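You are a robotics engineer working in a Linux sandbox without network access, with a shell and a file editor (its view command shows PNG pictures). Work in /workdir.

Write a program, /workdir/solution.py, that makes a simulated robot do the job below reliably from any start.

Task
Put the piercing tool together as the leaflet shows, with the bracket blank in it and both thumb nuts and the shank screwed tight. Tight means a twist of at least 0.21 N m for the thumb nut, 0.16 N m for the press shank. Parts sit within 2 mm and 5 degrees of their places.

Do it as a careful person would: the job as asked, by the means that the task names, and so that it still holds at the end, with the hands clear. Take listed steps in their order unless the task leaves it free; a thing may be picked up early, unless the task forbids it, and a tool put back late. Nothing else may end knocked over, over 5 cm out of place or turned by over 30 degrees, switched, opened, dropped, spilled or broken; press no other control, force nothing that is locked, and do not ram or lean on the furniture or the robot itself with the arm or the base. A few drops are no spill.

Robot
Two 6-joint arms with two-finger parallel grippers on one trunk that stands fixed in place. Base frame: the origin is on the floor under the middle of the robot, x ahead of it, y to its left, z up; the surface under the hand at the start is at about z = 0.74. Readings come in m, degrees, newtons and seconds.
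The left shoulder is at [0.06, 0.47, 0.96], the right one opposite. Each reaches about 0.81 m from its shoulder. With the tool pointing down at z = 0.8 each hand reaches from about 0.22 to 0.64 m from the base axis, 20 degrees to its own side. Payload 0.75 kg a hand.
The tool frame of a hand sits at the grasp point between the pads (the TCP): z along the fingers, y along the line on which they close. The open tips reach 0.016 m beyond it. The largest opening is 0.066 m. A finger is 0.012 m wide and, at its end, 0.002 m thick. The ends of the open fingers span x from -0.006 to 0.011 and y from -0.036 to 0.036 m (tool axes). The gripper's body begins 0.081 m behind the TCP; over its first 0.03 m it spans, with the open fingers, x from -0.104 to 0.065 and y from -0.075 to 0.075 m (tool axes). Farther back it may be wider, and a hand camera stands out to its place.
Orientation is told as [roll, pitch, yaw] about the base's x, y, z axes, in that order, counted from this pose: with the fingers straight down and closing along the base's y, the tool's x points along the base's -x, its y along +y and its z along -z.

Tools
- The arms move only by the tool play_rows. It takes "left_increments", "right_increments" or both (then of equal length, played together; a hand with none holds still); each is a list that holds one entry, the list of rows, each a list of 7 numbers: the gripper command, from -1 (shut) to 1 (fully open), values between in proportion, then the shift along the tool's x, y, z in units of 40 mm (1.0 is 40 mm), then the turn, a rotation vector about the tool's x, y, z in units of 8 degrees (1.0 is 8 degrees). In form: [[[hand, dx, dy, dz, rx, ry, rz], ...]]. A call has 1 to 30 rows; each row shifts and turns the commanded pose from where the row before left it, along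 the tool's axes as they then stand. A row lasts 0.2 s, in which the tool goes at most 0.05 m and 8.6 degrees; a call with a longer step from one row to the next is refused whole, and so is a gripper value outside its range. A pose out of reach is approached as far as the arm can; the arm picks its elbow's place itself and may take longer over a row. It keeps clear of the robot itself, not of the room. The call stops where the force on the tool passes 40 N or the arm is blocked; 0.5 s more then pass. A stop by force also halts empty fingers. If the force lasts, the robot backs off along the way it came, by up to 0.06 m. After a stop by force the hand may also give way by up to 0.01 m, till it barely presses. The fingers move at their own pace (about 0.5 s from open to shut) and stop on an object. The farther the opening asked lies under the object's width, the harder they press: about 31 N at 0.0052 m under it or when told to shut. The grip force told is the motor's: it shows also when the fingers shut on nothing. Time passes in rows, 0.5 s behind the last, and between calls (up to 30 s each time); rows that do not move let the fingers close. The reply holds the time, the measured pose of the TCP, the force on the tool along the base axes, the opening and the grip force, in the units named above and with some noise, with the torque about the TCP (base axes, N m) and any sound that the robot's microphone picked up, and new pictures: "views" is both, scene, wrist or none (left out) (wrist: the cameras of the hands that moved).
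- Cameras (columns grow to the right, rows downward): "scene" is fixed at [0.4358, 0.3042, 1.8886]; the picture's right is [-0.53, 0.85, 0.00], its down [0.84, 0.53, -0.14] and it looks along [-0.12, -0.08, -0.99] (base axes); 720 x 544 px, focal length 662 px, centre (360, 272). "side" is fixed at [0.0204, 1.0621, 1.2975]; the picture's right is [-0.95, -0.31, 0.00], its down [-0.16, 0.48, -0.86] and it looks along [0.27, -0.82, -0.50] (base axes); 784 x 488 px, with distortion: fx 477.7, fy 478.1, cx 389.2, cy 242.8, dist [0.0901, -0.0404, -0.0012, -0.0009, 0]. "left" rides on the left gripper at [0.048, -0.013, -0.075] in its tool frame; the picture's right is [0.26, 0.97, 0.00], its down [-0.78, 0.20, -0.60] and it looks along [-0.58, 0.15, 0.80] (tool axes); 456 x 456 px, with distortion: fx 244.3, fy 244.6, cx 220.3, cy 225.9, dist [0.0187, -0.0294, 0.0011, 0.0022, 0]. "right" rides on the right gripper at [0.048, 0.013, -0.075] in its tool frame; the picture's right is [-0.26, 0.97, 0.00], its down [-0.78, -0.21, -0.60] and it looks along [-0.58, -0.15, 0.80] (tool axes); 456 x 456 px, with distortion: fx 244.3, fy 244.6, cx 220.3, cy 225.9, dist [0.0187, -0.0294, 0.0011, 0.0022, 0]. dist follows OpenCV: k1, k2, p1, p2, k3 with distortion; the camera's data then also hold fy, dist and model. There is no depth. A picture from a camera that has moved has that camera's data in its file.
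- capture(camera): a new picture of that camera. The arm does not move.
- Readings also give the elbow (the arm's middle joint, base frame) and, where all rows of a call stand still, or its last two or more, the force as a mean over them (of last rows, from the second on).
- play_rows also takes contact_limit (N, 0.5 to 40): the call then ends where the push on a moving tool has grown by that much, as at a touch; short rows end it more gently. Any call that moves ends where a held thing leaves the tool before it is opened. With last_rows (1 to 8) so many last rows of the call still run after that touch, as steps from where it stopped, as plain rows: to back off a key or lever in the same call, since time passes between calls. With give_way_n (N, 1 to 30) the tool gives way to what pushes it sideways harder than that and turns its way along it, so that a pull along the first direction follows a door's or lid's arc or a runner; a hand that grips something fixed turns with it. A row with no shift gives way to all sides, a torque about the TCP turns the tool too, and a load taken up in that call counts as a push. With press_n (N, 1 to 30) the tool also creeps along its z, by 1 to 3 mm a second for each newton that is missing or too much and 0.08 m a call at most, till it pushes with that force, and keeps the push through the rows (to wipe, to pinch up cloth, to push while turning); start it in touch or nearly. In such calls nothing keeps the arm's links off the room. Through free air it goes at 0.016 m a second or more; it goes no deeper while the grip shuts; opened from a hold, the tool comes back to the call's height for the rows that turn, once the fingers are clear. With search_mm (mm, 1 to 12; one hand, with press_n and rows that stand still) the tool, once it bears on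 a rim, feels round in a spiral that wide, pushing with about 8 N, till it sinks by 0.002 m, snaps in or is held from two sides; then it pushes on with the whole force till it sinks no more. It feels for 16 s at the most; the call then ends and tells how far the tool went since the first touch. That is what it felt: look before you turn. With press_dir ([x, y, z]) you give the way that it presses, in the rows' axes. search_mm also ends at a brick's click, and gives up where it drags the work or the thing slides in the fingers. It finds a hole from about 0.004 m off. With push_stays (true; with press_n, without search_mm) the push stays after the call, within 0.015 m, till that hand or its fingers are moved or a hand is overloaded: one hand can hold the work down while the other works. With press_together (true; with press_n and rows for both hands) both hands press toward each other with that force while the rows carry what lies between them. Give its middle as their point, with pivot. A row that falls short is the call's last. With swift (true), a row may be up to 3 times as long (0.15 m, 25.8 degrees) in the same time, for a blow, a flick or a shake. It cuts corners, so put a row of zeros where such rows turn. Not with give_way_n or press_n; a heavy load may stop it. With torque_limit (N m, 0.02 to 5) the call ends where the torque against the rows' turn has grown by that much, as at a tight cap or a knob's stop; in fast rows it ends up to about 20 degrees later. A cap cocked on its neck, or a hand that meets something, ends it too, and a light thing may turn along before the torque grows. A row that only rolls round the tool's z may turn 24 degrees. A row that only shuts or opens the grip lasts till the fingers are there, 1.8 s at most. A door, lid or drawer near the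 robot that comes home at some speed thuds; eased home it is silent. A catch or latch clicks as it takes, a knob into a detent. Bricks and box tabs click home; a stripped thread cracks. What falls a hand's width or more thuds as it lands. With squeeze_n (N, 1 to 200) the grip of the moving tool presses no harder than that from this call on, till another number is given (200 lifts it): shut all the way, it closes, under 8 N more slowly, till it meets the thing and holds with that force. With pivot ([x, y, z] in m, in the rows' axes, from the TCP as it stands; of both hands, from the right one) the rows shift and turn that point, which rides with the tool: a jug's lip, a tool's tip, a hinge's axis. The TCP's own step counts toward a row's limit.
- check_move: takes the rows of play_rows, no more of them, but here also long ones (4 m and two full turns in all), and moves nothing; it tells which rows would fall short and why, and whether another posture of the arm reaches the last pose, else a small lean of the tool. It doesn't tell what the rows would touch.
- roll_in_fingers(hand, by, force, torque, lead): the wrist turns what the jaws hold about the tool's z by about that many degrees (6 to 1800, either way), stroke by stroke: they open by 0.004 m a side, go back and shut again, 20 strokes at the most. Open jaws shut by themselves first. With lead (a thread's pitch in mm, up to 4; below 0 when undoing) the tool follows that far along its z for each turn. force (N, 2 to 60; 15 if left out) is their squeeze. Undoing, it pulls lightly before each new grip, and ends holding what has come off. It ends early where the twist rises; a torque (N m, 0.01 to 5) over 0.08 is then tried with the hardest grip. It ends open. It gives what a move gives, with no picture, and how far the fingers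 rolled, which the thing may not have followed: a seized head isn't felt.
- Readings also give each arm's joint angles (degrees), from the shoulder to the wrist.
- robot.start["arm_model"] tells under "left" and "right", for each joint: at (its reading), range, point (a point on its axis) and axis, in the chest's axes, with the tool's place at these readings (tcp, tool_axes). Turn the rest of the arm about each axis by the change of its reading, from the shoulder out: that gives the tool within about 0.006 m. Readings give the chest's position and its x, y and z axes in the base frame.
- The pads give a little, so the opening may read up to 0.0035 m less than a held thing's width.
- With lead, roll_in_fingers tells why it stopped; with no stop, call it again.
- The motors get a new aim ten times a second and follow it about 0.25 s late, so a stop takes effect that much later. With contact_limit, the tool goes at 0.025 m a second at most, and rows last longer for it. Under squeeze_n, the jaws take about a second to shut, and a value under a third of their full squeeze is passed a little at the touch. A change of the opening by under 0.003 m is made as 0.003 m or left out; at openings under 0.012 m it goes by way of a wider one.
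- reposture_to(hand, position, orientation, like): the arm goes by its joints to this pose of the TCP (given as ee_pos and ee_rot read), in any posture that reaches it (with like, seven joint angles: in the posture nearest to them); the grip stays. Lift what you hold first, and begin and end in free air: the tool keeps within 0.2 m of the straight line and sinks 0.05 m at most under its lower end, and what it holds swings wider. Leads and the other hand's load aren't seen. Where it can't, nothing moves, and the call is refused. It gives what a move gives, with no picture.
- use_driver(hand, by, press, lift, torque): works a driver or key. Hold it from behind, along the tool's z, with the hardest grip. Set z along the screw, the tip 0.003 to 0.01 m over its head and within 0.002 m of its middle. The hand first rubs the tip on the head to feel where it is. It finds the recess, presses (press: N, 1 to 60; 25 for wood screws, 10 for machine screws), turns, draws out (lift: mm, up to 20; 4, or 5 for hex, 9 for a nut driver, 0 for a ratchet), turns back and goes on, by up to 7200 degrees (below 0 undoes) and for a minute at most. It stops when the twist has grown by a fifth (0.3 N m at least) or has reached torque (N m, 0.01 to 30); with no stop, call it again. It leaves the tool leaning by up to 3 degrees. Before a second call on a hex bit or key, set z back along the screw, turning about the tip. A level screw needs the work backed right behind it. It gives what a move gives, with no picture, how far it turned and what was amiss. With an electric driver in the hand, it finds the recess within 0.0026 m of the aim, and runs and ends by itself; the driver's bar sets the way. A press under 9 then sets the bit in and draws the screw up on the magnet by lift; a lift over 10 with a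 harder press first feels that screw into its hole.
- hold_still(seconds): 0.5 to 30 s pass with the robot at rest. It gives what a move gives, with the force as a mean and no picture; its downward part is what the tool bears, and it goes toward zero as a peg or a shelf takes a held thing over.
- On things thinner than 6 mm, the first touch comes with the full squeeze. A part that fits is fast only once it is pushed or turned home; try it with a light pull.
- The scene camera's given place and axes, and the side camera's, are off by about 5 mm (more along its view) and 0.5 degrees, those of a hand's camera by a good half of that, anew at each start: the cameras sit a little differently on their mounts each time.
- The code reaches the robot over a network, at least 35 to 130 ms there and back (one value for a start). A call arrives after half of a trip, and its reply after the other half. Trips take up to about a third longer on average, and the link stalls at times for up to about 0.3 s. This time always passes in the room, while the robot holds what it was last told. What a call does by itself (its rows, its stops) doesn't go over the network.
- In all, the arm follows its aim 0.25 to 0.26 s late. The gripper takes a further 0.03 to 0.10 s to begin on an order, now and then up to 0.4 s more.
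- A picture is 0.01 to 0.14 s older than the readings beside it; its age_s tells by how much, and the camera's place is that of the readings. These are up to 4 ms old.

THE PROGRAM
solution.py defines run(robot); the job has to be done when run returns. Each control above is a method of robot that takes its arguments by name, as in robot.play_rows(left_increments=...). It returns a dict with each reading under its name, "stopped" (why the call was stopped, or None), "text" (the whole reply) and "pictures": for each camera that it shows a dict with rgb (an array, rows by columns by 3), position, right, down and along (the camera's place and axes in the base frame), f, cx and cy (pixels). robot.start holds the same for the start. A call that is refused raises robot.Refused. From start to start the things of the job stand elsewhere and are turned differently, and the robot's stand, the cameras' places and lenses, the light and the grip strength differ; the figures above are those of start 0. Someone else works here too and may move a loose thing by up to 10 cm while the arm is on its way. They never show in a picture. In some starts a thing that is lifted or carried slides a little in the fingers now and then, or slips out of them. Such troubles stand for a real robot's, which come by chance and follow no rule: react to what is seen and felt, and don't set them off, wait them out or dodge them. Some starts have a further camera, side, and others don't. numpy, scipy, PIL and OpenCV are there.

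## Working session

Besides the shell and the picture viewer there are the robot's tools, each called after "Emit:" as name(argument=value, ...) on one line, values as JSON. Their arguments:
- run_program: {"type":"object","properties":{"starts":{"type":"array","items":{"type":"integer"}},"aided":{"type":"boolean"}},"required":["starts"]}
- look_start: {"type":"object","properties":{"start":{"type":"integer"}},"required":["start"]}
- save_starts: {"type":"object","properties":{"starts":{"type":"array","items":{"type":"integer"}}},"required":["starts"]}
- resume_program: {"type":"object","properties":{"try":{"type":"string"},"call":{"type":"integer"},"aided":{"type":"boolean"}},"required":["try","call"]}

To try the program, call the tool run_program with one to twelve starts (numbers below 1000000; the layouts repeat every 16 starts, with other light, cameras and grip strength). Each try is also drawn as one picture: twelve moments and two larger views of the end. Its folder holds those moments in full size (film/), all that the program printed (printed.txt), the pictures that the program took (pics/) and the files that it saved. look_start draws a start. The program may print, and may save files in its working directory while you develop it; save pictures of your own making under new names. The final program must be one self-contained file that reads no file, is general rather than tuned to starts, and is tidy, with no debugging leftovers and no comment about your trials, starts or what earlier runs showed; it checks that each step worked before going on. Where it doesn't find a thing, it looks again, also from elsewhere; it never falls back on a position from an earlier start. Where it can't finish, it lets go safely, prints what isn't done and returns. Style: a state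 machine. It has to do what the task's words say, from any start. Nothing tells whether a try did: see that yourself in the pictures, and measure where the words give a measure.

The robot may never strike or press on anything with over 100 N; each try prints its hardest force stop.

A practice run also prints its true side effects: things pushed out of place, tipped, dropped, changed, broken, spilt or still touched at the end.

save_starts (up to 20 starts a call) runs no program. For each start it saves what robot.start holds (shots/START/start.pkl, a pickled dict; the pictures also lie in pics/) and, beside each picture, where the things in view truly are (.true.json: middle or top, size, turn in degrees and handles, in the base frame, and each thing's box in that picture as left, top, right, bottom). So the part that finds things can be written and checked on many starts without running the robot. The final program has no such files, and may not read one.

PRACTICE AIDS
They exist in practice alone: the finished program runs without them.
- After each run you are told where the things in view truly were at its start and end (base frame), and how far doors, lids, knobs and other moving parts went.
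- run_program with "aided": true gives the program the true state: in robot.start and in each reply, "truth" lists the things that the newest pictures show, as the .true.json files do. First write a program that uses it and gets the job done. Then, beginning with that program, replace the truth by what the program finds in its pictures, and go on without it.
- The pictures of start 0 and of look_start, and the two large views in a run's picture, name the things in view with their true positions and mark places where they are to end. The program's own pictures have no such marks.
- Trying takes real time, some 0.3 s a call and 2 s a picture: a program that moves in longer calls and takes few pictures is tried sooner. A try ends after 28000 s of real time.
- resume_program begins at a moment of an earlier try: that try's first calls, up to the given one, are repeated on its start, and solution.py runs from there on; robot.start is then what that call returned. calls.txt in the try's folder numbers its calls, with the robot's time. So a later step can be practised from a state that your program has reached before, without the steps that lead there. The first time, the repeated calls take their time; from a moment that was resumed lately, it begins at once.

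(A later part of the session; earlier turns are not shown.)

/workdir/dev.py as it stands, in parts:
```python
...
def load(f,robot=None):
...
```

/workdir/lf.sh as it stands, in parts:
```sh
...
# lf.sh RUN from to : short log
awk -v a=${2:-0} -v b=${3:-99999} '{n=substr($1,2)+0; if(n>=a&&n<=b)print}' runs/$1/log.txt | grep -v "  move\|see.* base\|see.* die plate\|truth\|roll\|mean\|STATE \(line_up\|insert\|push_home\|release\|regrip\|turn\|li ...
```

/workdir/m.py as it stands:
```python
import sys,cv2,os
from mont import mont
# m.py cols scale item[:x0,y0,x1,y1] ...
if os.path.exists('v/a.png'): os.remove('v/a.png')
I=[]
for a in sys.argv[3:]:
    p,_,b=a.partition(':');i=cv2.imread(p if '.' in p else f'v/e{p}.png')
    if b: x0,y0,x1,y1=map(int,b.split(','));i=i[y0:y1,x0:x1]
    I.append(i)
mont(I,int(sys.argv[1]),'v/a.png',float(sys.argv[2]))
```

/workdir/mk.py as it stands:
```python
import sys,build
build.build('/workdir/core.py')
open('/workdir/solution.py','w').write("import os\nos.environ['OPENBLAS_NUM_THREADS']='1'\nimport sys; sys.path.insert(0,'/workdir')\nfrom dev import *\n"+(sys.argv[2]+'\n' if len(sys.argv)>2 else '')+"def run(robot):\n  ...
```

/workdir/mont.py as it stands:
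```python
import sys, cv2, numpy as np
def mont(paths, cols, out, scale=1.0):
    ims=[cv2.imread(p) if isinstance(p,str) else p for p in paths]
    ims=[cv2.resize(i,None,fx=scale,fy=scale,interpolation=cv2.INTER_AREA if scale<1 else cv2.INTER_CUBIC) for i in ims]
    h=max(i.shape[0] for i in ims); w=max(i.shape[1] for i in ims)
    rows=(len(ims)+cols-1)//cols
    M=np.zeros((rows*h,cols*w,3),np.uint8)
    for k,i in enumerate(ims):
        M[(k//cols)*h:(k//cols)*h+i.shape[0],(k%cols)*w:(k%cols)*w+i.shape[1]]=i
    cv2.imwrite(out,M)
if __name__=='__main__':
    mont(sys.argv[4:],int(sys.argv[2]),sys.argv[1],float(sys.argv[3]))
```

```bash
cd /workdir && awk '{n=substr($1,2)+0; if(n>=142&&n<=236)print}' runs/054_start114/log.txt | sed 's/ cpu [0-9]*//; s/ [0-9]*s\]/]/; s/   */ /g' | grep -v "see.* base\|see.* die plate" | cut -c1-150
```

```text
[142] move r 10.0 off [-0.3 -1.4 -3.2 -0.4 0.2 -0.3] F [-2.3 -6.1 1.2] b [-0. 0.1 0.2 0.1 0.3 -0. ] 
[143] move r 6.5 off [-0.1 -1.9 -3.4 -0.5 0.1 -0.3] F [-3.6 -6. 1.4] b [-0. 0.1 0.3 0. 0.3 0. ] 
[144] see144 die bush True 0.79 n230 d1.1 [ 0.3 -0.1 -0.4 0.1 -0.4 0. ]
[145] move r 3.0 off [ 0.8 1.8 1.5 0.4 -0.2 -0.1] F [-1.5 -4.4 -0.1] b [-0. -0.1 0.1 0. 0.1 0. ] 
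[146] move r 2.3 off [ 0.2 -0.2 -1.8 0. -0. -0.2] F [-0.8 -3. 0.6] b [-0. 0. 0.1 -0. 0. 0.1] 
[147] move r 1.7 off [-0.1 1.5 1.7 0.2 -0.1 -0. ] F [-1.5 -3.8 0.5] b [ 0. 0.1 -0.1 -0.1 0.1 0.1] 
[148] move r 2.2 off [-1.5 -1.5 -1.9 -0.5 0.1 0.2] F [ 2.5 7.1 -2.4] b [ 0.1 0.1 -0. -0.1 0.2 0.1] 
[149] move r 2.9 off [-0.8 -1.2 -1.7 -0.2 -0. -0. ] F [ 0.8 0.3 -0.1] b [ 0.2 0.1 0.3 -0.1 0.1 0.2] 
[150] grip r 0.0 -> 14.4 22.1 
[150] STATE lift die bush on the right
[151] move r 16.1 off [ 0.6 0.7 -1.3 0.3 -0.1 -0.2] F [ 2.1 6.5 -3. ] b [ 0.2 0.2 0.2 -0.2 -0. 0.3] 
[152] see152 die bush True 0.82 n147 d0.4 [ 0.2 -0.1 0.5 -0. 1.8 -0. ]
[152] STATE bring die bush on the right
[154] move r 234.2 off [ 3.1 -1.1 3.3 0.1 -0.4 -0.3] F [1.2 0.9 0.9] b [ 0. 0.2 -0.1 -0.3 0. 0.4] 
[154] STATE line_up die bush on the right
[156] see156 die bush True 0.82 n164 d1.2 [ 0.1 0. -0.3 -0.6 -0.4 -0.2]
[157] move r 7.2 off [-0.8 0.6 1.2 0.1 -0.1 0.3] F [-6.2 -6.1 0.9] b [ 0.1 -0.1 0.2 -0.3 -0. 0.3] 
[158] move r 1.5 off [ 0.3 1.3 0.5 0.3 -0.1 0.3] F [-1.5 -1.3 1.5] b [ 0.1 0. -0. -0.2 -0. 0.2] 
[159] move r 1.3 off [-0.6 0.3 2.7 -0. 0.1 0.5] F [-4.3 -3. -0.5] b [ 0.1 0.1 -0.5 -0.1 0.3 0.1] 
[160] move r 2.9 off [-1.5 -1. -3.4 -0.2 0.3 0.2] F [5.2 4.4 0.2] b [ 0.1 0.2 -0.2 -0.1 0.2 -0.1] 
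[161] move r 3.7 off [-0.4 -0.3 -1.1 -0.1 0.2 0. ] F [-0.4 -0.8 -2. ] b [ 0. 0.3 -0.4 -0.1 0.3 -0.1] 
[162] see162 die bush True 0.74 n144 d1.0 [-0.1 0.1 -0.1 -0.2 -0.5 -0.1]
[162] STATE insert die bush on the right
[163] move r 3.2 off [ 0.7 -0.9 -0.7 -0.3 -0.1 -0.4] F [5.7 5.5 1.9] b [ 0.1 0.3 -0.4 -0.2 0.3 0.1] 
[164] move r 2.7 off [ 0.7 -0.9 2.4 -0.2 -0. -0.4] F [-8.7 -6.9 4.3] b [ 0. 0.2 -0.5 -0.2 0.5 0.1] 
[165] move r 4.0 off [ 1.3 -0.7 3.8 -0.1 -0.2 -0.4] F [-2.3 -2.9 7.7] b [ 0. 0.1 -0.6 -0.2 0.5 0.1] 
[166] move r 5.6 off [ 1.4 -0. 5.6 0.3 -0.2 -0.6] F [ 0.1 -1. 9.9] b [-0. -0.2 -0.1 -0.1 0.3 0.1] 
[167] move r 7.3 off [ 1.8 -0. 7.2 0.3 -0.3 -0.5] F [-2.2 -3. 9.6] b [-0. -0.2 -0.3 -0.1 0.4 0.1] 
[168] move r 9.0 off [ 2. 0.4 9.1 0.3 -0.5 -0.5] F [-2.7 -2.7 11.2] b [ 0. -0.4 -0.1 -0.2 0.3 0.1] 
[169] see169 die bush True 0.83 n126 d0.9 [-1.4 -0.1 0.5 -0.1 -4.4 -0.1]
[169] STATE back_off die bush on the right
[169] touch die bush -0.5
[170] move r 6.0 off [ 0.1 0.6 -1.7 0.2 -0.2 0.1] F [ 0.8 1.1 -1.2] b [ 0.1 0.3 -0.1 -0.1 0.1 -0.1] 
[170] STATE line_up die bush on the right
[171] see171 die bush True 0.79 n144 d0.7 [-0.1 0.1 0.1 -0.6 0.2 -0.2]
[172] move r 1.9 off [-0.1 -1. -4.6 -0. -0.1 -0.4] F [ 8.9 7.1 -1.2] b [ 0.1 0.1 0.8 -0.1 -0.3 -0.1] 
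[173] move r 4.4 off [ 1.4 1. 5.6 0.4 -0.4 -0. ] F [-8.4 -5.3 1.1] b [ 0. -0.2 0.8 -0.1 -0.3 -0.1] 
[174] move r 6.0 off [ 1.2 0.6 2.1 0.3 -0.5 -0.1] F [ 1.8 2. -0.2] b [ 0. -0.5 1.1 -0.1 -0.5 -0.1] 
[175] move r 2.6 off [ 0.7 -0. -0.3 0.1 -0.2 -0.1] F [-3.1 -2.2 1.7] b [ 0. -0.5 1.2 -0.1 -0.7 -0.1] 
[176] move r 0.8 off [ 0.2 0.1 2.6 -0.1 0.1 0.1] F [-1.5 -1.1 -0.2] b [ 0. -0.4 0.6 -0.2 -0.4 -0. ] 
[176] STATE insert die bush on the right
[177] move r 3.0 off [-0.8 -0.6 -3. -0.2 0.1 0.1] F [-4.8 -4. 1.5] b [ 0.1 -0.3 0.8 -0.2 -0.4 -0.1] 
[178] move r 0.9 off [ 0.3 0.3 0.2 0.1 -0. -0.1] F [ 3.3 2.6 -0.1] b [ 0. -0.3 0.5 -0.1 -0.4 -0. ] 
[179] move r 3.5 off [ 0.9 0.4 3.2 0.2 -0.2 -0.2] F [1.8 1.1 4.3] b [ 0. -0.6 0.6 -0.2 -0.4 0. ] 
[180] move r 4.8 off [ 0.8 0.4 4.6 0.1 -0. -0.2] F [-9.5 -8.6 7.8] b [ 0. -0.5 0.3 -0.1 -0.2 0. ] 
[181] move r 6.2 off [ 1. 0.5 5.8 0.1 -0. -0.1] F [-6.3 -5.5 10.8] b [ 0. -0.4 0. -0.2 -0.1 0. ] 
[182] move r 7.3 off [ 1.4 0.1 7.4 0.3 -0.2 -0.2] F [-6.5 -5.3 4.6] b [-0. -0.8 0.5 -0.1 -0.2 0. ] 
[183] move r 9.1 off [ 2. 0.5 9.1 0.3 -0.3 -0.3] F [-8. -7.5 11. ] b [-0. -0.8 0.3 -0.2 -0.2 0.1] 
[184] see184 die bush True 0.84 n127 d0.9 [-1.6 -0. 0.3 -0.1 -5.6 -0.1]
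[184] STATE back_off die bush on the right
[184] touch die bush -0.1
[185] move r 5.6 off [-0.7 0.5 -1.1 0. 0. 0.3] F [-4.2 -4.3 -0.7] b [ 0.1 -0.3 0.7 -0.1 -0.4 -0.2] 
[185] STATE line_up die bush on the right
[186] see186 die bush True 0.77 n143 d0.7 [-0. 0.1 0. -0.3 -0.1 -0.1]
[187] move r 1.5 off [-0.3 -0.3 -2.9 -0.1 0.3 0. ] F [-1.5 -2. 0.2] b [ 0. 0.1 0.2 -0.1 -0.3 -0.1] 
[188] move r 2.8 off [-0.3 -0.5 -0.9 -0.2 0.2 -0.3] F [ 8.2 6.2 -1. ] b [ 0.1 0.2 0.1 -0.1 -0.2 0. ] 
[189] move r 1.1 off [-0.2 0.2 0.9 0.1 0.1 -0.4] F [ 0.8 0.2 -1.7] b [ 0.1 0.1 0.2 -0.1 -0.2 0.1] 
[189] STATE insert die bush on the right
[190] move r 3.0 off [ 0.2 -0. 2.9 -0.1 0. 0.1] F [-0.6 -0.6 0.4] b [ 0.1 0.1 -0.2 -0.2 0. 0.2] 
[191] move r 5.9 off [ 0.2 -0.8 1. -0.1 -0.1 0.1] F [-5.4 -4.4 2.4] b [ 0. -0. 0.3 -0.2 -0.2 0.1] 
[192] move r 4.1 off [ 0.4 -0.6 3.9 -0.2 -0.1 0.1] F [-9.3 -7.9 5.5] b [ 0.1 -0.2 0.1 -0.2 -0.1 0.2] 
[193] move r 5.4 off [ 0.8 -0.6 5.4 -0.1 -0.2 0.1] F [-10.2 -9.2 7.4] b [ 0.1 -0.2 0.1 -0.2 -0. 0.2] 
[194] move r 7.0 off [ 1.7 -0.1 7.1 -0. -0.3 0.1] F [-5.4 -4.9 9.1] b [ 0. -0.2 -0.3 -0.2 0.1 0.2] 
[195] move r 8.8 off [ 1.9 -0. 8.7 0.2 -0.3 -0.1] F [-1.9 -3.2 3.3] b [ 0. -0.4 0.1 -0.2 -0. 0.2] 
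[196] see196 die bush True 0.80 n144 d0.6 [-0.1 0.1 0.1 -0.5 -0. -0.2]
[196] STATE back_off die bush on the right
[196] touch die bush -0.3
[197] move r 5.8 off [ 0.3 0.6 2.5 0.3 -0.4 0.2] F [ 7.8 7.2 -1.8] b [ 0.1 -0.3 0.7 -0.1 -0.4 0. ] 
[197] STATE line_up die bush on the right
[198] see198 die bush True 0.77 n148 d1.3 JUMP [ 1.3 0.1 -2.4 0.4 -0.3 0.1]
[199] move r 7.8 off [-1.1 -0.6 -1.5 -0. 0.3 0. ] F [3.8 2.7 0.3] b [ 0.1 -0.4 1. -0. -0.4 0. ] 
[200] move r 1.6 off [ 2.2 1.5 8.2 0.2 -0.4 0.2] F [ 1.4 0.5 -0.6] b [ 0.1 -0.3 -0.2 -0.1 -0. 0. ] 
[201] move r 8.7 off [-0.2 -0.4 -1.3 0. -0. 0. ] F [4.4 1.9 4.3] b [ 0. -0.4 0.2 -0.1 -0.1 -0. ] 
[202] move r 1.2 off [-0.4 -0.6 -1.1 -0.2 0.1 -0. ] F [ 0.8 0.4 -1. ] b [ 0. -0.4 0.3 -0.1 -0.2 0. ] 
[203] move r 1.4 off [ 1.3 0.2 -0.8 0.1 -0.4 -0.2] F [ 4.8 4.5 -1.4] b [ 0. -0.4 0.5 -0.1 -0.4 0. ] 
[204] see204 die bush True 0.80 n157 d1.5 [-0.1 -0.1 0.4 0.2 1. 0.1]
[205] move r 1.8 off [-0.8 -0.5 -2. 0. 0.1 -0.1] F [-6.6 -5.7 1.6] b [ 0. -0.5 1. -0.1 -0.5 -0. ] 
[206] move r 2.2 off [ 0.2 -0.1 -1.1 -0. -0. -0.1] F [-5.2 -2.6 -1.1] b [ 0. -0.5 1.1 -0.1 -0.6 0. ] 
[206] STATE insert die bush on the right
[207] move r 3.0 off [ 0.9 0.5 2.7 0.2 -0.2 -0.3] F [-2.3 -3.9 4.2] b [ 0. -0.7 1.1 -0.1 -0.6 0.1] 
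[208] move r 5.8 off [ 1.3 0.6 5.5 0.2 -0.2 -0.2] F [-1.9 -2.7 9.8] b [ 0. -0.7 0.8 -0.1 -0.5 0.1] 
[209] move r 7.1 off [ 1.6 0.5 7. 0.3 -0.3 -0.2] F [-1.4 -0.8 10.8] b [-0. -0.9 0.9 -0.1 -0.5 0.1] 
[210] move r 8.7 off [ 2.3 1. 8.7 0.5 -0.3 -0.2] F [ 0. -1.4 11.8] b [-0. -0.8 0.6 -0.1 -0.4 0.1] 
[211] see211 die bush True 0.82 n153 d1.0 [-0. -0.1 0.2 0.1 0.5 0. ]
[211] STATE back_off die bush on the right
[211] touch die bush 2.0
[212] move r 5.0 off [ 0.7 1.3 3.5 0.1 -0.2 0.3] F [-5.6 -4.3 -0.4] b [ 0. -0.4 0.4 -0.1 -0.4 -0. ] 
[212] STATE line_up die bush on the right
[214] see214 die bush True 0.78 n149 d1.0 [-0.2 0. 0.1 -0.3 -0.2 -0.1]
[215] move r 9.5 off [-0.4 -1.6 -2.8 -0. 0.5 -0. ] F [-6.5 -5.5 2.4] b [-0.1 -0.3 0.5 -0. -0.4 -0.1] 
[216] move r 3.0 off [ 0.7 1.9 3.7 -0. -0.3 0.4] F [ 2. 0.5 -0.8] b [ 0. 0. -0.6 -0.1 -0.1 -0.1] 
[217] move r 4.4 off [-0.7 -1.3 -2.2 -0.2 0.1 -0.5] F [ 8.7 6.3 -0.6] b [ 0. -0.2 0.2 -0.1 -0.3 0. ] 
[218] move r 2.5 off [-0.7 -1.1 -0.2 -0.4 0. 0.1] F [ 1.6 1.6 -0.6] b [ 0.1 -0.3 0.4 -0.2 -0.2 0. ] 
[219] move r 1.4 off [ 0.1 -0.4 -0.5 0. 0.1 -0.1] F [-1.5 -0.9 -0.6] b [ 0. -0.3 0.4 -0.2 -0.3 0.1] 
[220] see220 die bush True 0.74 n152 d1.0 [-0.1 0.1 0.1 0. -0.4 0. ]
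[221] move r 1.0 off [-0.5 -0.3 -2.4 -0.1 0.2 0.2] F [-7.7 -6.9 0.1] b [ 0. -0.1 0.2 -0.2 -0.2 -0. ] 
[222] move r 2.5 off [ 0.6 0.6 -1.8 0. -0.1 0. ] F [-2.2 -1.5 -1.7] b [ 0. 0.2 -0.1 -0.2 -0.2 -0. ] 
[223] move r 2.0 off [-1.3 -0.5 -0.7 -0.3 0.3 0.3] F [ 2.2 0.8 -2.4] b [ 0. 0.3 -0.3 -0.2 -0. -0.1] 
[224] move r 1.5 off [-2. -0.6 -2.1 -0.1 0.3 0. ] F [-2. -1.3 -0.4] b [ 0.1 0.1 0.5 -0.2 -0.1 -0.1] 
[225] move r 3.0 off [-0.2 0.6 0.3 0.1 0.1 -0.1] F [ 4. 3. -1.5] b [ 0.1 0.1 0.5 -0.1 -0.2 -0.1] 
[225] STATE insert die bush on the right
[226] move r 3.0 off [-0.7 -1.1 0. -0.1 0.1 -0.1] F [-2.4 -2.3 0.1] b [ 0.1 -0.3 1.1 -0.1 -0.3 -0. ] 
[227] move r 3.3 off [ 0.5 -0.3 3. 0. -0.2 -0.4] F [-3.5 -4. 6. ] b [ 0.1 -0.3 0.8 -0.2 -0.2 0.1] 
[228] move r 5.4 off [ 1.4 0.7 6.1 0.4 -0.3 -0.3] F [-6.3 -4.8 3.6] b [ 0.1 -0.4 0.6 -0.1 -0.2 0.1] 
[229] move r 7.8 off [ 1.9 1. 7.7 0.5 -0.4 -0.4] F [-3.9 -3.7 6.8] b [ 0. -0.5 0.7 -0.1 -0.2 0.1] 
[230] see230 die bush True 0.78 n160 d1.3 JUMP [ 2. 0.2 -0.6 -0.6 6.8 -0. ]
[230] STATE back_off die bush on the right
[230] touch die bush 3.0
[231] move r 5.0 off [ 1.8 1.1 4. 0.3 -0.4 0.4] F [-4.5 -3.8 -0.5] b [ 0.1 0.2 -0.3 -0.1 0. -0.2] 
[231] STATE line_up die bush on the right
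[232] see232 die bush True 0.76 n163 d0.4 [-0.2 0.1 -0.6 -0. -1.8 -0. ]
[233] move r 9.9 off [-1.1 -0.9 -1.3 0.4 -0.4 0.2] F [4.2 4.9 3.7] b [ 0.1 0.2 -0.3 -0.1 0. -0.2] the right arm fell
[233] PRINT Trouble: the right arm fell short
[233] STATE recover die bush on the right
```

```bash
cd /workdir && ls runs/054_start114/w | awk -F'[o.]' '$2>=154 && $2<=235' | tr '\n' ' '; python m.py 3 1.3 runs/054_start114/w/o162.jpg runs/054_start114/w/o169.jpg runs/054_start114/w/o184.jpg runs/054_start114/w/o196.jpg runs/054_start114/w/o211.jpg runs/054_start114/w/o230.jpg; cat dev.py | head -150
```

```text
o156.jpg o162.jpg o169.jpg o171.jpg o184.jpg o186.jpg o196.jpg o198.jpg o204.jpg o211.jpg o214.jpg o220.jpg o230.jpg o232.jpg """development wrapper: logs, overlays, checkpoints"""
import sys,os,pickle,time,traceback,io,glob
sys.path.insert(0,'/workdir')
import core
from core import *
np.set_printoptions(precision=1,suppress=True,linewidth=200)
U=np.array([1e3]*3+[1/DEG]*3)
class G: calls=0; t=0; log=None; views=[]; n=0; job=None; truth=None; rec=[]
def log(*a):
    s=' '.join(str(x) for x in a)
    if G.log: G.log.write(f'[{G.calls} {G.t:.0f}s] {s}\n');G.log.flush()
    else: print(s)
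class Proxy:
    def __init__(s,r): s._r=r;s.start=r.start;s.Refused=r.Refused
    def __getattr__(s,n):
        f=getattr(s._r,n)
        def g(**k):
            G.calls+=1;o=f(**k);G.t=o.get('t',G.t)
            ex=[l for l in o['text'].split('\n') if not l.startswith(('t:','left_','right_','chest','left joints','right joints')) and l.strip()]
            ex=[l for l in ex if 'as much as was asked' not in l and 'stops so far' not in l]
            if ex and n!='capture': log('   reply',n,ex)
            if o.get('truth'): G.truth=o['truth']
            return o
        return g
CONST={}
def consts():
    for k in core.KINDS:
        CONST['k'+k.name]=k
        for i,g in enumerate(k.grips+[k.ends]):
            if g: CONST[f'g{k.name}{i}']=g
        for i,r in enumerate(k.rests): CONST[f'r{k.name}{i}']=r
    for i,s in enumerate(core.STEPS): CONST[f's{i}']=s
consts();IDS={id(v):k for k,v in CONST.items()}
class Pk(pickle.Pickler):
    def persistent_id(s,o):
        if isinstance(o,Proxy) or getattr(o,'is_robot',0) is True: return 'robot'
        if isinstance(o,dict) and 'text' in o and 'stopped' in o: return 'reply'
        if isinstance(o,Picture):
            if not hasattr(o,'file'):
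                o.file=f'/workdir/store/{int(o.rgb.astype(int).sum())}.pk';pickle.dump((o.data,cv2.imencode('.png',o.rgb.astype(np.uint8))[1]),open(o.file,'wb'))
            return ('p',o.file)
        if isinstance(o,np.ndarray) and o.shape==MAP_SIZE and o.dtype==bool: return ('m',np.packbits(o).tobytes())
        return IDS.get(id(o))
def save(o,f):
    import zlib;b=io.BytesIO();Pk(b).dump(o);open(f,'wb').write(zlib.compress(b.getvalue(),1))
def load(f,robot=None):
    import zlib
    class Un(pickle.Unpickler):
        def persistent_load(s,p):
            if isinstance(p,tuple) and p[0]=='p':
                d,png=pickle.load(open(p[1],'rb'));o=Picture(dict(d,rgb=cv2.imdecode(png,1)));o.file=p[1];return o
            if isinstance(p,tuple): return np.unpackbits(np.frombuffer(p[1],np.uint8))[:MAP_SIZE[0]*MAP_SIZE[1]].reshape(MAP_SIZE)>0
            return robot if p=='robot' else getattr(robot,'start',None) if p=='reply' else CONST[p]
    return Un(io.BytesIO(zlib.decompress(open(f,'rb').read()))).load()
def wrap(owner,name):
    def deco(g):
        f=getattr(owner,name);setattr(owner,name,lambda *a,**k:g(f,*a,**k))
    return deco
@wrap(Picture,'__init__')
def _(f,p,d):
    f(p,d);p.data={k:v for k,v in d.items() if k!='rgb'}
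@wrap(View,'__init__')
def _(f,v,*a):
    f(v,*a);v.id=G.calls;v.marks=[];flush();G.views=[v]
    if G.log and G.job: save((G.job,v.hand.side if v.hand else 'scene',v.picture.data,cv2.imencode('.png',v.picture.rgb.astype(np.uint8))[1]),f'w/v{v.id}.pk')
def overlay(v):
    a=cv2.resize(v.picture.rgb[:,:,::-1].astype(np.uint8),None,fx=2,fy=2,interpolation=cv2.INTER_CUBIC)
    a=cv2.LUT(a,(255*(np.arange(256)/255)**.75).astype(np.uint8))
    for o in v.marks:
        for p,fd in zip(o.pixels,o.found):
            x,y=np.round(2*p+.5).astype(int)
            if 0<=x<a.shape[1]-1 and 0<=y<a.shape[0]-1: a[y:y+2,x:x+2]=(0,255,0) if fd>.4 else (0,0,255)
    cv2.putText(a,str(v.id),(8,30),0,1,(0,255,255),2);return a
def flush():
    for v in G.views:
        if G.log: cv2.imwrite(f'w/o{v.id}.jpg',overlay(v),[cv2.IMWRITE_JPEG_QUALITY,92])
    G.views=[]
@wrap(View,'fit')
def _(f,v,thing,*a,**k):
    o=f(v,thing,*a,**k);v.last=o;v.first=getattr(v,'first',None) or o;return o
@wrap(View,'accept')
def _(f,v,fr,o,r,**k):
    v.taken=o;f(v,fr,o,r,**k)
@wrap(View,'observe')
def _(f,v,thing,*a,**k):
    E=thing.seen_from(v.camera)[0];v.first=v.taken=None;r=f(v,thing,*a,**k);o=v.taken or v.first
    if o:
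        v.marks.append(o);R=(v.hand.pose[:3,:3].T if isinstance(thing.parent,Hand) else np.eye(3))@v.camera.pose[:3,:3]
        log(f'   see{v.id} {thing.kind.name} {r} {o.share:.2f} n{o.spans.sum():.0f} d{length(o.deviation):.1f}'+' JUMP'*bool(o.jumped),axes_change(R)@between(E,o.pose)*U)
    return r
def tname(t):
    x,y,a=t.place;return f"{t.kind.name.replace('piercing ','').replace('brass ','').replace('thumb ','').replace('wooden ','').replace('bracket ','').replace('press ','')}{'~%.0f z%.0f'%(tilt_of(t.pose)/DEG,(t.middle[2]-TABLE)*1e3) if t.fallen else '/'*t.kind.rests.index(t.rest)}({x*1e3:.0f},{y*1e3:.0f}"+(f",{a/DEG:.0f})" if t.rest.period else ")")
@wrap(Bench,'survey')
def _(f,b,v,*a,**k):
    old=list(b.things);t0=time.process_time();r=f(b,v,*a,**k)
    log(f'   survey{v.id} {time.process_time()-t0:.1f}s +',' '.join(tname(t) for t in b.things if t not in old),'-',' '.join(tname(t) for t in old if t not in b.things));return r
@wrap(Planner,'_cheapest_leg')
def _(f,p,*a,**k):
    l=f(p,*a,**k)
    log(f'   plan {tname(p.thing)}',l and f"{l.hand.side} {'' if l.grip is p.kind.grip else 'OTHER '}{'SKEW '*bool(l.skew)}lean {np.arctan2(-l.grasp[0,2],-l.grasp[2,2])/DEG:.0f} cost {l.cost:.1f} stop {l.stop and (p.kind.rests.index(l.stop[0]),np.array(l.stop[1])*[1e3,1e3,1/DEG])}");return l
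@wrap(Arm,'follow')
def _(f,h,path,*a,**k):
    q0=h.joints;r=f(h,path,*a,**k);T=tool_at(h.side,path[-1]);d=length(T[:3,3]-tool_at(h.side,q0)[:3,3])
    G.rec.append(dict(call=G.calls,side=h.side,q0=q0,goal=path[-1],q=h.joints,aim=h.aim,bias=h.bias.copy(),heading=h.heading,k=k,a=a,r=r,f=np.array(h.reply[h.side+'_contact_force'])))
    log(f'   move {h.side[0]} {d*1e3:.1f} off',between(T,h.read_pose)*U,'F',np.array(h.reply[h.side+'_contact_force']),'b',h.bias/DEG,*k.values(),r[:18] if r else '');return r
@wrap(Arm,'set_opening')
def _(f,h,o,**k):
    r=f(h,o,**k);log(f'   grip {h.side[0]} {o*1e3:.1f} -> {h.opening*1e3:.1f}',h.reply[h.side+'_grasp_force'],k or '');return r
@wrap(Job,'swing_to')
def _(f,j,a):
    a0=j.angle;r=f(j,a);h=j.leg.hand;e=h.pose[:3,:3].T@miss(h,j.tool_on_screw(a))*1e3
    log(f'   roll {(a-a0)/DEG:.0f} -> {a/DEG:.0f} tw {h.twist:.2f} o {h.opening*1e3:.1f}',e,r or '');return r
@wrap(Arm,'rest')
def _(f,h,rows=1,**k):
    r=f(h,rows,**k)
    if rows==3: log(f'   mean {h.twist:.2f}')
    return r
@wrap(Job,'begin_step')
def _(f,j):
    t=getattr(j,'placed',None)
    if t and j.steps is not None:
        s=STEPS[len(STEPS)-len(j.steps)-1];S=j.bench.fitted(s.host).pose@s.seat
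        log(f'DONE {s.name} tries {j.tries} misses {len(j.misses)} strokes {j.strokes}',between(S,t.pose)[:3]*1e3,f'tilt {tilt_of(t.pose)/DEG:.1f}')
    f(j)
@wrap(Job,'watch_held')
def _(f,j,v):
    r=f(j,v);t=v.hand.held
    if G.truth:
        T=G.truth['things'] if isinstance(G.truth,dict) else G.truth
        c=[x for x in T if x['name']==t.kind.name and length(t.middle-x['centre'])<.04]
        ref=[(x,o) for x in T for o in j.bench.things if o.parent is j.bench.first(BASE) and o.kind in(PUNCH_PLATE,TOP_PLATE) and x['name']==o.kind.name]
        if c: log('   truth tilt',c[0]['tilt'],f'mine {tilt_of(t.pose)/DEG:.1f} err',(t.middle-c[0]['centre'])*1e3,*[('ref',(o.middle-x['centre'])*1e3) for x,o in ref[:1]])
    return r
@wrap(Bench,'note_touch')
def _(f,b,t,h,g):
    log(f'   touch {t.kind.name} {g*1e3:.1f}');f(b,t,h,g)
G.drop=None;G.state='';G.dropped=[];G.watch=None
@wrap(Arm,'follow')
def _(f,h,path,*a,**k):
    j=G.job
    if G.drop and h.held and G.state in('bring','set_down') and not a and len(j.steps) not in G.dropped:
        G.dropped.append(len(j.steps));rng,p,lo=G.drop
        if rng.random()<(p(j) if callable(p) else p):
            plan=h._rows_along(h._timed(path,36*MM))[:30];n=int(len(plan)*(lo+(1-lo)*rng.random()));rows=[list(r[0]) for r in plan[:n+3]]
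            for r in rows[n:]: r[0]=float(min(1,2*(h.opening+.014)/WIDEST-1))
            h.play(rows);h.aim=plan[len(rows)-1][1];G.watch=h.held.kind.name
            at=carry(inverse(j.bench.first(BASE).pose),carry(tool_at(h.side,plan[min(n,len(plan)-1)][2])@h.held.local,h.held.kind.shape.middle))
            log('DROP',G.watch,f'row {n}/{len(plan)}',at*1e3);h.rest(2);h.set_opening(0);return 'dropped'
    return f(h,path,*a,**k)
@wrap(Bench,'look_from_above')
```

View /workdir/v/a.png

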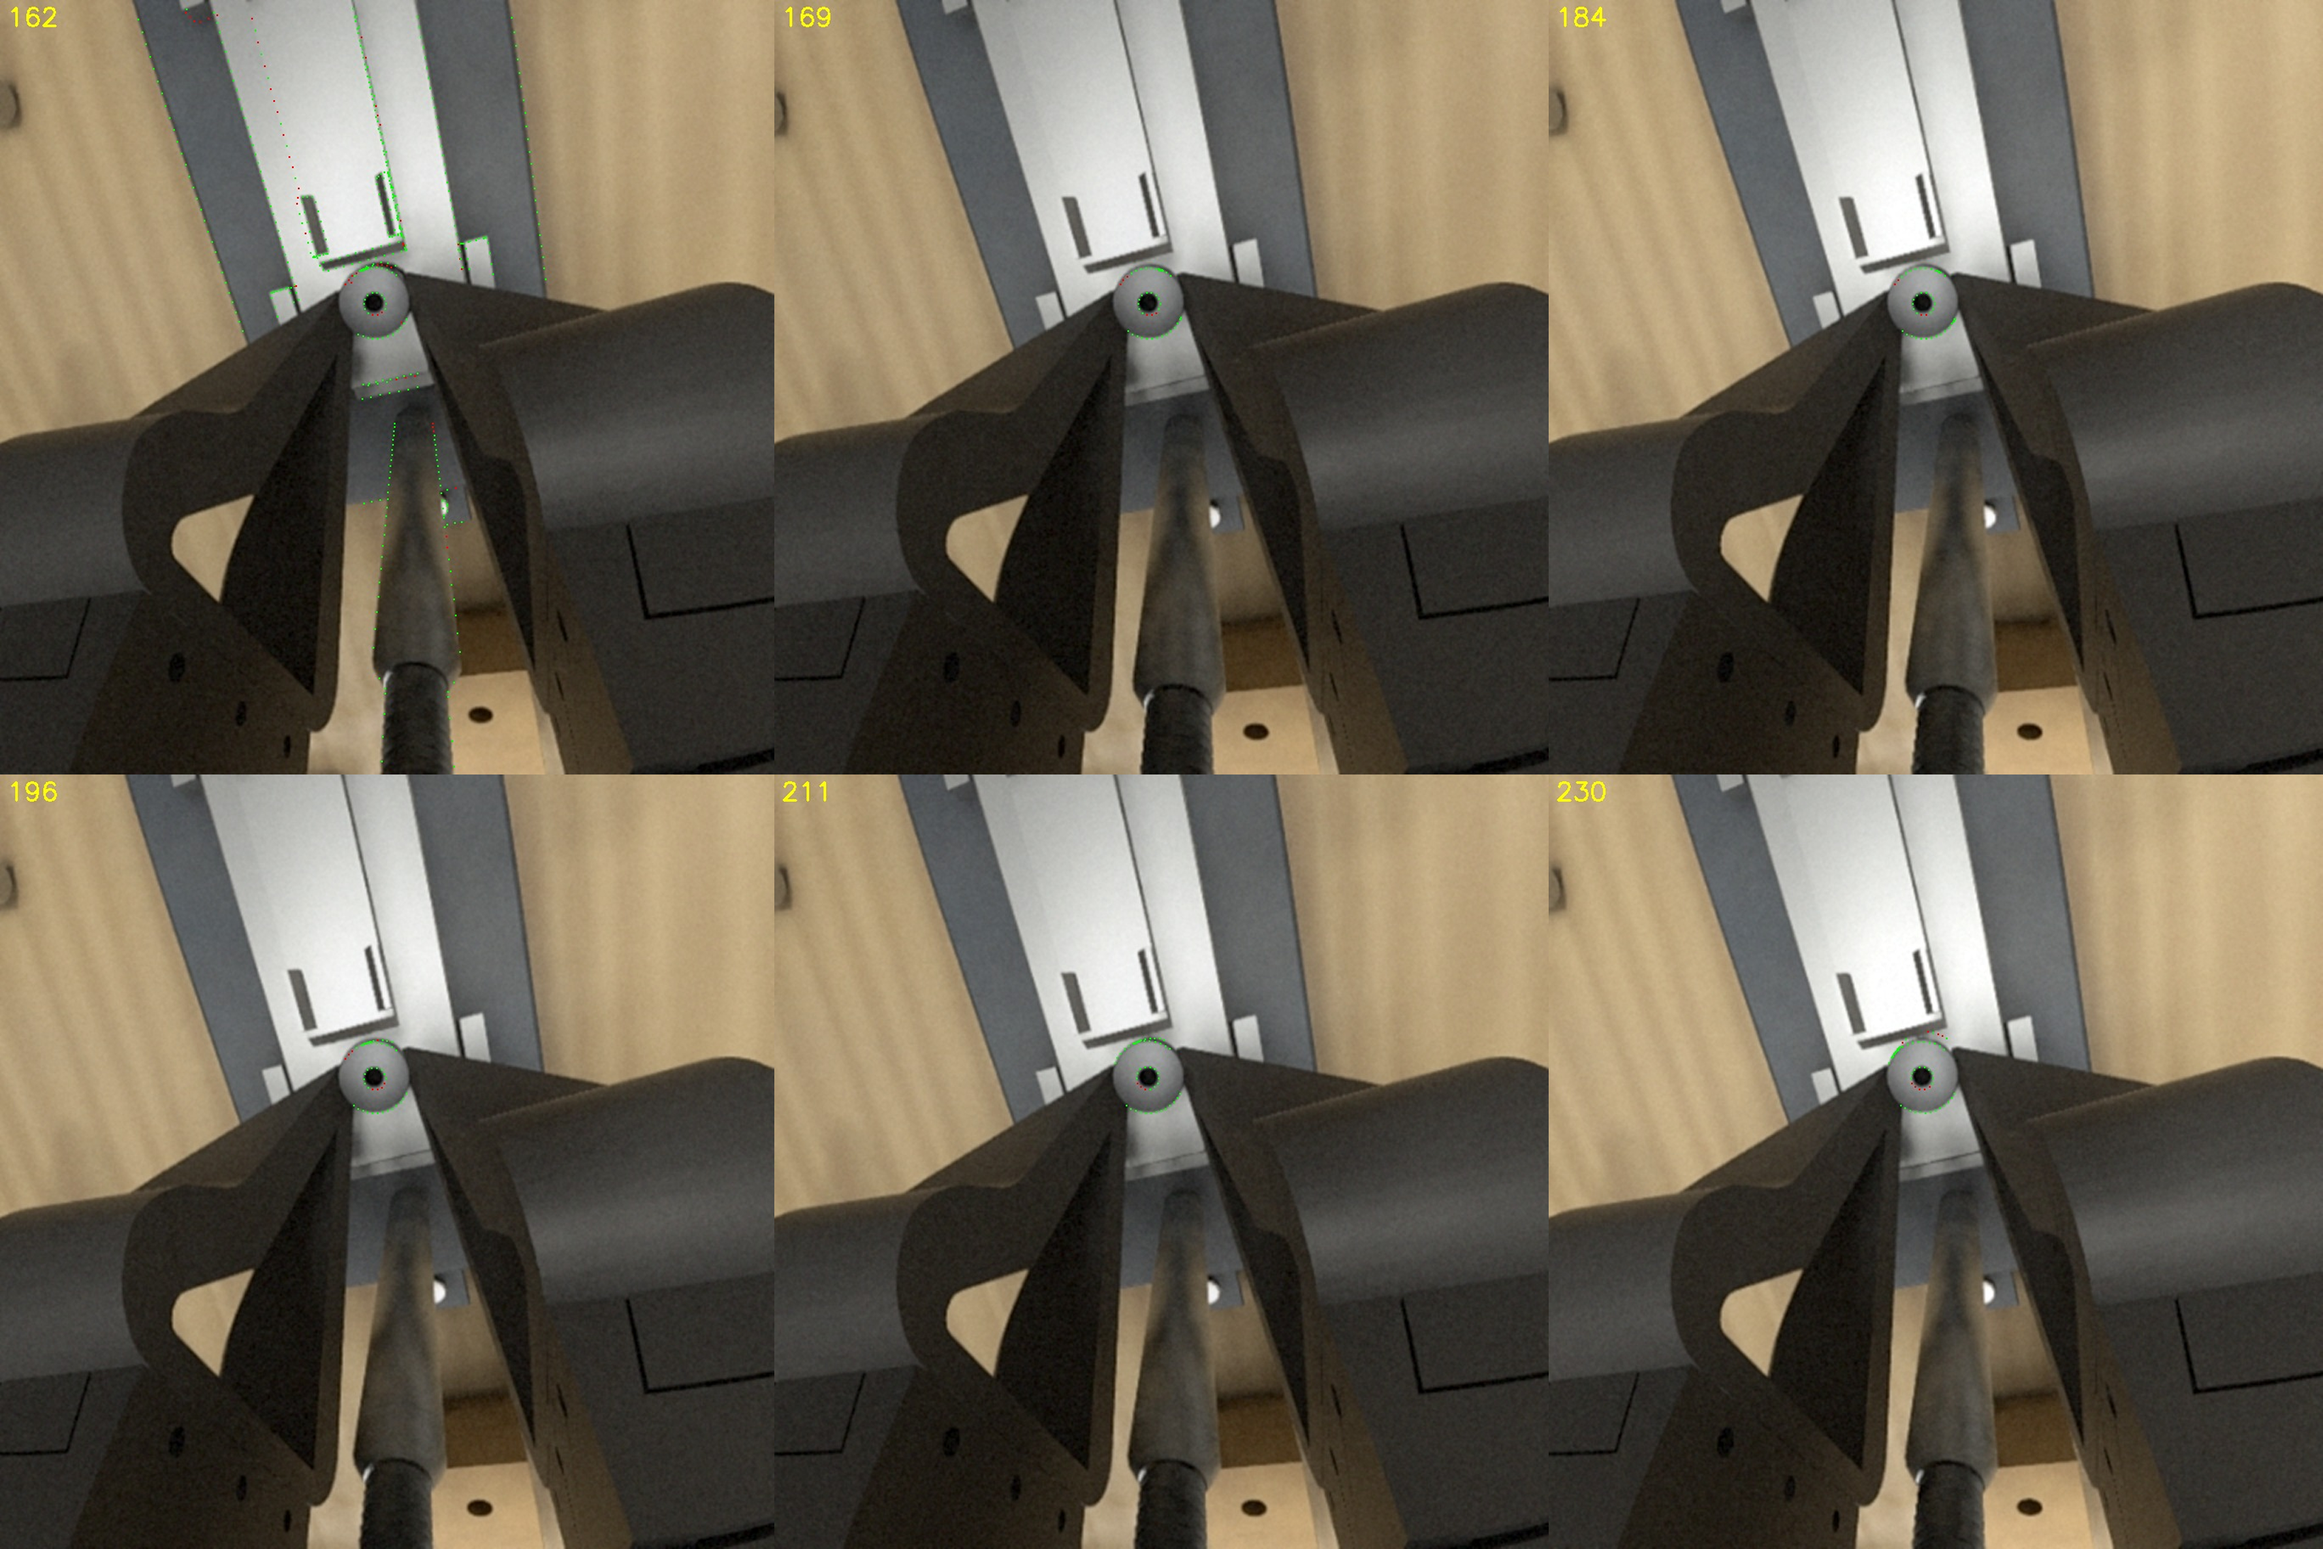

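```bash
cd /workdir && sed -n 150,230p dev.py; cat rs.py; cat hk.py | head -30; python - <<'E'
import json,glob
f=sorted(glob.glob('/workdir/shots/*/pics/*scene.true.json'))[0]
d=json.load(open(f)); d=d['things'] if isinstance(d,dict) else d
print(d[0]); 
E
```

```text
@wrap(Bench,'look_from_above')
def _(f,b):
    v=f(b)
    if G.watch and G.truth:
        T=G.truth['things'] if isinstance(G.truth,dict) else G.truth;B=inverse(b.first(BASE).pose)
        log('LANDED',G.watch,*[f"{carry(B,np.array(x['centre']))*1e3} t{x.get('tilt',0):.0f}" for x in T if x['name']==G.watch]);G.watch=None
    return v
@wrap(core,'fallen_poses')
def _(f,b,v,k,e):
    t0=time.process_time();P=f(b,v,k,e);B=inverse(b.first(BASE).pose)
    log(f'   fallen{v.id} {k.name} {len(P)} {time.process_time()-t0:.1f}s',*[f"{carry(B@T,k.shape.middle)*1e3}t{tilt_of(T)/DEG:.0f}" for T,_ in P[:3]]);return P
@wrap(Guess,'adopt')
def _(f,t,b):
    f(t,b);log(f"   adopt {carry(inverse(b.first(BASE).pose),t.middle)*1e3}t{tilt_of(t.pose)/DEG:.0f} odds {t.odds}",np.array(t.shares)*100)
_bo=Guess.borne_out.fget
def _borne(t):
    r=_bo(t)
    if not r: log(f"   reject t{tilt_of(t.pose)/DEG:.0f}",t.middle*1e3,np.array(t.shares)*100)
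    return r
Guess.borne_out=property(_borne)
def _print(*a):
    log('PRINT',*a)
    if 'dropped' not in str(a): print(f'[{G.calls}]',' '.join(map(str,a))[:70])
core.print=_print
def go(robot,resume=None,until=None,first=None,hook=None,drop=None):
    if drop: G.drop=(np.random.default_rng(int(abs(robot.start['pictures']['scene']['rgb'].astype(int).sum()))),*drop)
    os.makedirs('w',exist_ok=True);G.log=open('log.txt','w');R=Proxy(robot)
    if resume:
        job,name,G.calls=load(resume,R);name=first or name
        for k,v in dict(ready=True,early_carries=0,giving_up=False,searches=0,strokes=0,pulls=0,stiff_strokes=0,angle=0,failures=[],misses=[],placed=None,earlier=None,suspected=None,spots=[],vain_looks=0).items(): job.__dict__.setdefault(k,v)
        for h in job.bench.hands:
            if h.side+'_joint angles' in robot.start: h.note(robot.start)
    else: job,name=Job(R),'find_base'
    G.job=job;state=getattr(job,name)
    if hook: hook(job)
    try:
        while state:
            G.state=name=state.__name__;save((job,name,G.calls),f'w/c{G.calls}_{name}.pk')
            log('STATE',name,job.steps[0].name if job.steps else '',f'cpu {time.process_time():.0f}')
            if until and until(job,name): break
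            state=job.advance(state) if hasattr(job,'advance') else state()
    except Exception as e:
        log('EXC',traceback.format_exc());print('EXC',repr(e)[:200],traceback.format_exc().split('\n')[-4].strip()[:90])
    finally:
        flush();pickle.dump(G.rec,open('rec.pkl','wb'))
        print('end',name,job.steps[0].name if job.steps else 'ALL',f'calls {G.calls} t {G.t:.0f} cpu {time.process_time():.0f}')

class FakeRobot:
    is_robot=True;start=None
def view_at(run,n):
    """the job and the view as they were at picture n of a run"""
    job,side,d,png=load(f'/workdir/runs/{run}/w/v{n}.pk',FakeRobot());b=job.bench;d['rgb']=cv2.imdecode(png,1)
    return job,View(b,b.scene_camera if side=='scene' else b.hands[SIDES.index(side)].camera,Picture(d))
# rs.py RUN CALL [earlier view id, kind name]: prepares a resume at the first checkpoint at or after CALL
import sys,glob,os,subprocess
run,call=sys.argv[1],int(sys.argv[2])
C=sorted((int(os.path.basename(f)[1:].split('_')[0]),os.path.getmtime(f),f) for f in glob.glob(f'/workdir/runs/{run}/w/c*.pk'))
n,_,f=next(c for c in C if c[0]>=call)
hook=''
if len(sys.argv)>4: hook=f"    job.earlier=({sys.argv[4]},view_at('{run}',{sys.argv[3]})[1].picture)\n"
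until=os.environ.get('UNTIL',"len(j.steps)<N[0]")
subprocess.run(['python','mk.py',f"resume='{f}',hook=hook,until=lambda j,n:{until},"+os.environ.get('MORE',''),f"N=[0]\ndef hook(job):\n    N[0]=len(job.steps)\n"+hook])
print(n,os.path.basename(f))
from dev import *
def pin(job):
    b=job.bench;base=b.first(BASE)
    for t in b.things:
        if t.parent is base:
            z={NUT:101,TOP_PLATE:86,PUNCH_PLATE:76,PUNCH:48}.get(t.kind)
            if z: t.put(base,pose(rot_z(np.arctan2(t.local[1,0],t.local[0,0])),(*t.local[:2,3],z*MM)),spread_of(np.array([.6,.6,.15]),np.array([.1,.1,.4])))
{'name': 'die plate', 'centre': [0.278, 0.358, 0.759], 'size': [0.128, 0.044, 0.038], 'yaw': -97.0, 'tilt': 0, 'foot_top_z': [0.74, 0.777], 'box': [395, 273, 460, 329]}
```

```bash
cd /workdir && sed -n 1,140p src/s60_bench.py
```

```text
# ------------------------------------------------------------------ what is on the table

WALL = Shape(500).box(0, 100, -1500, 1500, 0, 1500)
PLAINLY_SEEN, FAIRLY_SEEN = 0.66, 0.44  # of an outline
WORK_AREA = ((MAP_POINTS[..., 0] > 0.19) & (MAP_POINTS[..., 0] < 0.74) & (MAP_POINTS[..., 1] > -0.44)
             & (MAP_POINTS[..., 1] < 0.72))


class Thing(Frame):
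    def __init__(self, room, kind, rest, place, shift, turn):
        super().__init__(room, np.eye(4), np.zeros((6, 6)))
        self.kind = kind
        self.lay(room, rest, place, shift, turn)

    def lay(self, room, rest, place, shift, turn):
        """It rests on the table, within about shift (mm) and turn (degrees) of the place."""
        T = rest.at(*place)
        spread = spread_of(np.array([shift, shift, 0.15]), np.array([0.05, 0.05, turn if rest.period else 0]))
        self.put(room, T, carried_spread(lever(T[:3, 3] - [*place[:2], TABLE]), spread))
        self.rest, self.examined = rest, False

    @property
    def fallen(self):
        return self.rest not in self.kind.rests

    @property
    def place(self):
        return self.rest.place_of(self.pose)

    @property
    def middle(self):
        return carry(self.pose, self.kind.shape.middle)

    def doubt(self, other):
        """The standard deviation of its position relative to another frame."""
        return np.sqrt(np.trace(carried_spread(self.seen_from(other)[1][:3], self.belief.spread)))


def guesses_about(thing):
    """The kinds, rests and places that a thing on the table may truly have."""
    for kind in KINDS[3:]:
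        if kind.colour == thing.kind.colour and 0.45 < kind.shape.radius / thing.kind.shape.radius < 2.2:
            stride = 30 * DEG if kind.shape.radius < SMALL else np.pi
            for rest in kind.rests:
                for yaw in thing.place[2] + (wrapped(np.arange(0, rest.period - DEG, stride), rest.period) if rest.period else np.zeros(1)):
                    yield kind, rest, (*(thing.middle - carry(rest.at(0, 0, yaw), kind.shape.middle))[:2], yaw)


class View:
    """A picture with the camera that took it; it holds as long as that camera stays where it is."""

    def __init__(self, bench, camera, picture):
        self.bench, self.belief, self.camera, self.picture = bench, bench.belief, camera, picture
        self.hand = camera.parent if isinstance(camera.parent, Hand) else None
        self.fingers = [(finger_shape(self.hand.opening), self.hand.pose, 1.5 * MM)] if self.hand else []

    def _hiding(self, bodies):
        def hidden(points):
            found = np.zeros(len(points), bool)
            for shape, T, margin in bodies:
                change = inverse(T) @ camera
                ahead = np.nonzero(~found)[0]
                found[ahead] = shape.hides(carry(change, points[ahead]), change[:3, 3], margin)
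            return found

        camera = self.camera.pose
        return hidden

    def _in_front_of(self, thing):
        """The bodies that may hide a part of the thing."""
        eye, bodies = self.camera.pose[:3, 3], self.fingers + self.bench.robot_bodies(self.hand)
        ray = thing.middle - eye
        for other in self.bench.things:
            way = other.middle - eye
            apart = length(way - ray * np.clip(way @ ray / (ray @ ray), 0, 1))
            if other is not thing and apart < other.kind.shape.radius + thing.kind.shape.radius:
                bodies.append((other.kind.shape, other.pose, -0.7 * MM))
        return bodies

    def fit(self, thing, jump=0, stand_in_for=None):
        """The thing's outline, sought as far away as it is in doubt or may have jumped (in its parent's axes)."""
        expected, rows = thing.seen_from(self.camera)
        turned = axes_change(self.camera.pose[:3, :3].T @ thing.parent.pose[:3, :3])
        spread = carried_spread(rows, self.belief.spread) + thing.kind.roughness
        wide = spread + carried_spread(turned, jump + np.zeros((6, 6)))
        outline = fit_outline(self.picture, thing.kind.shape, expected, wide, self._hiding(self._in_front_of(stand_in_for or thing)))
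        if outline:
            outline.jumped = self._evidence(outline, wide) - self._evidence(outline, spread) > 4
        return outline

    @staticmethod
    def _evidence(outline, spread):
        mix = np.eye(6) + spread @ outline.information
        return 0.5 * (outline.pull @ np.linalg.solve(mix, spread @ outline.pull) - np.linalg.slogdet(mix)[1])

    def accept(self, frame, outline, roughness, alone=False):
        blur = np.linalg.inv(np.eye(6) + outline.information @ roughness)
        self.belief.update(frame.seen_from(self.camera)[1], blur @ outline.information, blur @ outline.pull, frame if alone else None)

    def observe(self, thing, jump=0, least_share=0.0):
        """Improves the belief by this sight of the thing: True if it was seen, False if missed, None if out of view."""
        outline, least_share = self.fit(thing, jump), max(least_share, thing.kind.least_share)
        if outline is None:
            return None
        if outline.share < least_share:
            return False
        if outline.jumped:
            unmoved = self.fit(thing)
            if unmoved and unmoved.share >= least_share and unmoved.explained > outline.explained - 8:
                outline = unmoved
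            else:
                thing.loosen(jump)
        self.accept(thing, outline, thing.kind.roughness)
        return True

    def shows_bore(self, seat):
        """Whether the dark bore of a bush is where it is when that sits home; its rim alone looks like that of the empty seat."""
        grid = np.arange(-30, 31) * 0.25 * MM
        face = np.dstack([*np.meshgrid(grid, grid), np.full((61, 61), BUSH.shape.corners[:, 2].max())])
        light = np.log(self.picture.sample(self.picture.tones[..., 0], self.picture.project(carry(inverse(self.camera.pose) @ seat, face))) + 8)
        light, steps = cv2.blur(light, (7, 7)), np.round(ring(0, 0, 0, 18, 10)[:, :2]).astype(int)
        contrast = np.min([np.roll(light, step, (0, 1)) for step in steps], 0) - light
        return contrast[np.hypot(*np.meshgrid(grid, grid)) < 1.3 * MM].max() > 0.8

    def observe_fingers(self):
        """Learns how the camera sits on the hand."""
        fingers, roughness = Frame(self.hand, np.eye(4), np.zeros((6, 6))), spread_of(0.15, 0.1)
        expected, rows = fingers.seen_from(self.camera)
        outline = fit_outline(self.picture, self.fingers[0][0], expected,
                              carried_spread(rows, self.belief.spread) + roughness, self._hiding([]))
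        if outline and outline.share > 0.5:
            self.accept(fingers, outline, roughness)
        self.belief.remove(fingers)


class Bench:
    """All that the program knows: the hands, the things and the bare parts of the table."""

    def __init__(self, robot):
        self.robot, self.belief = robot, Belief()
```

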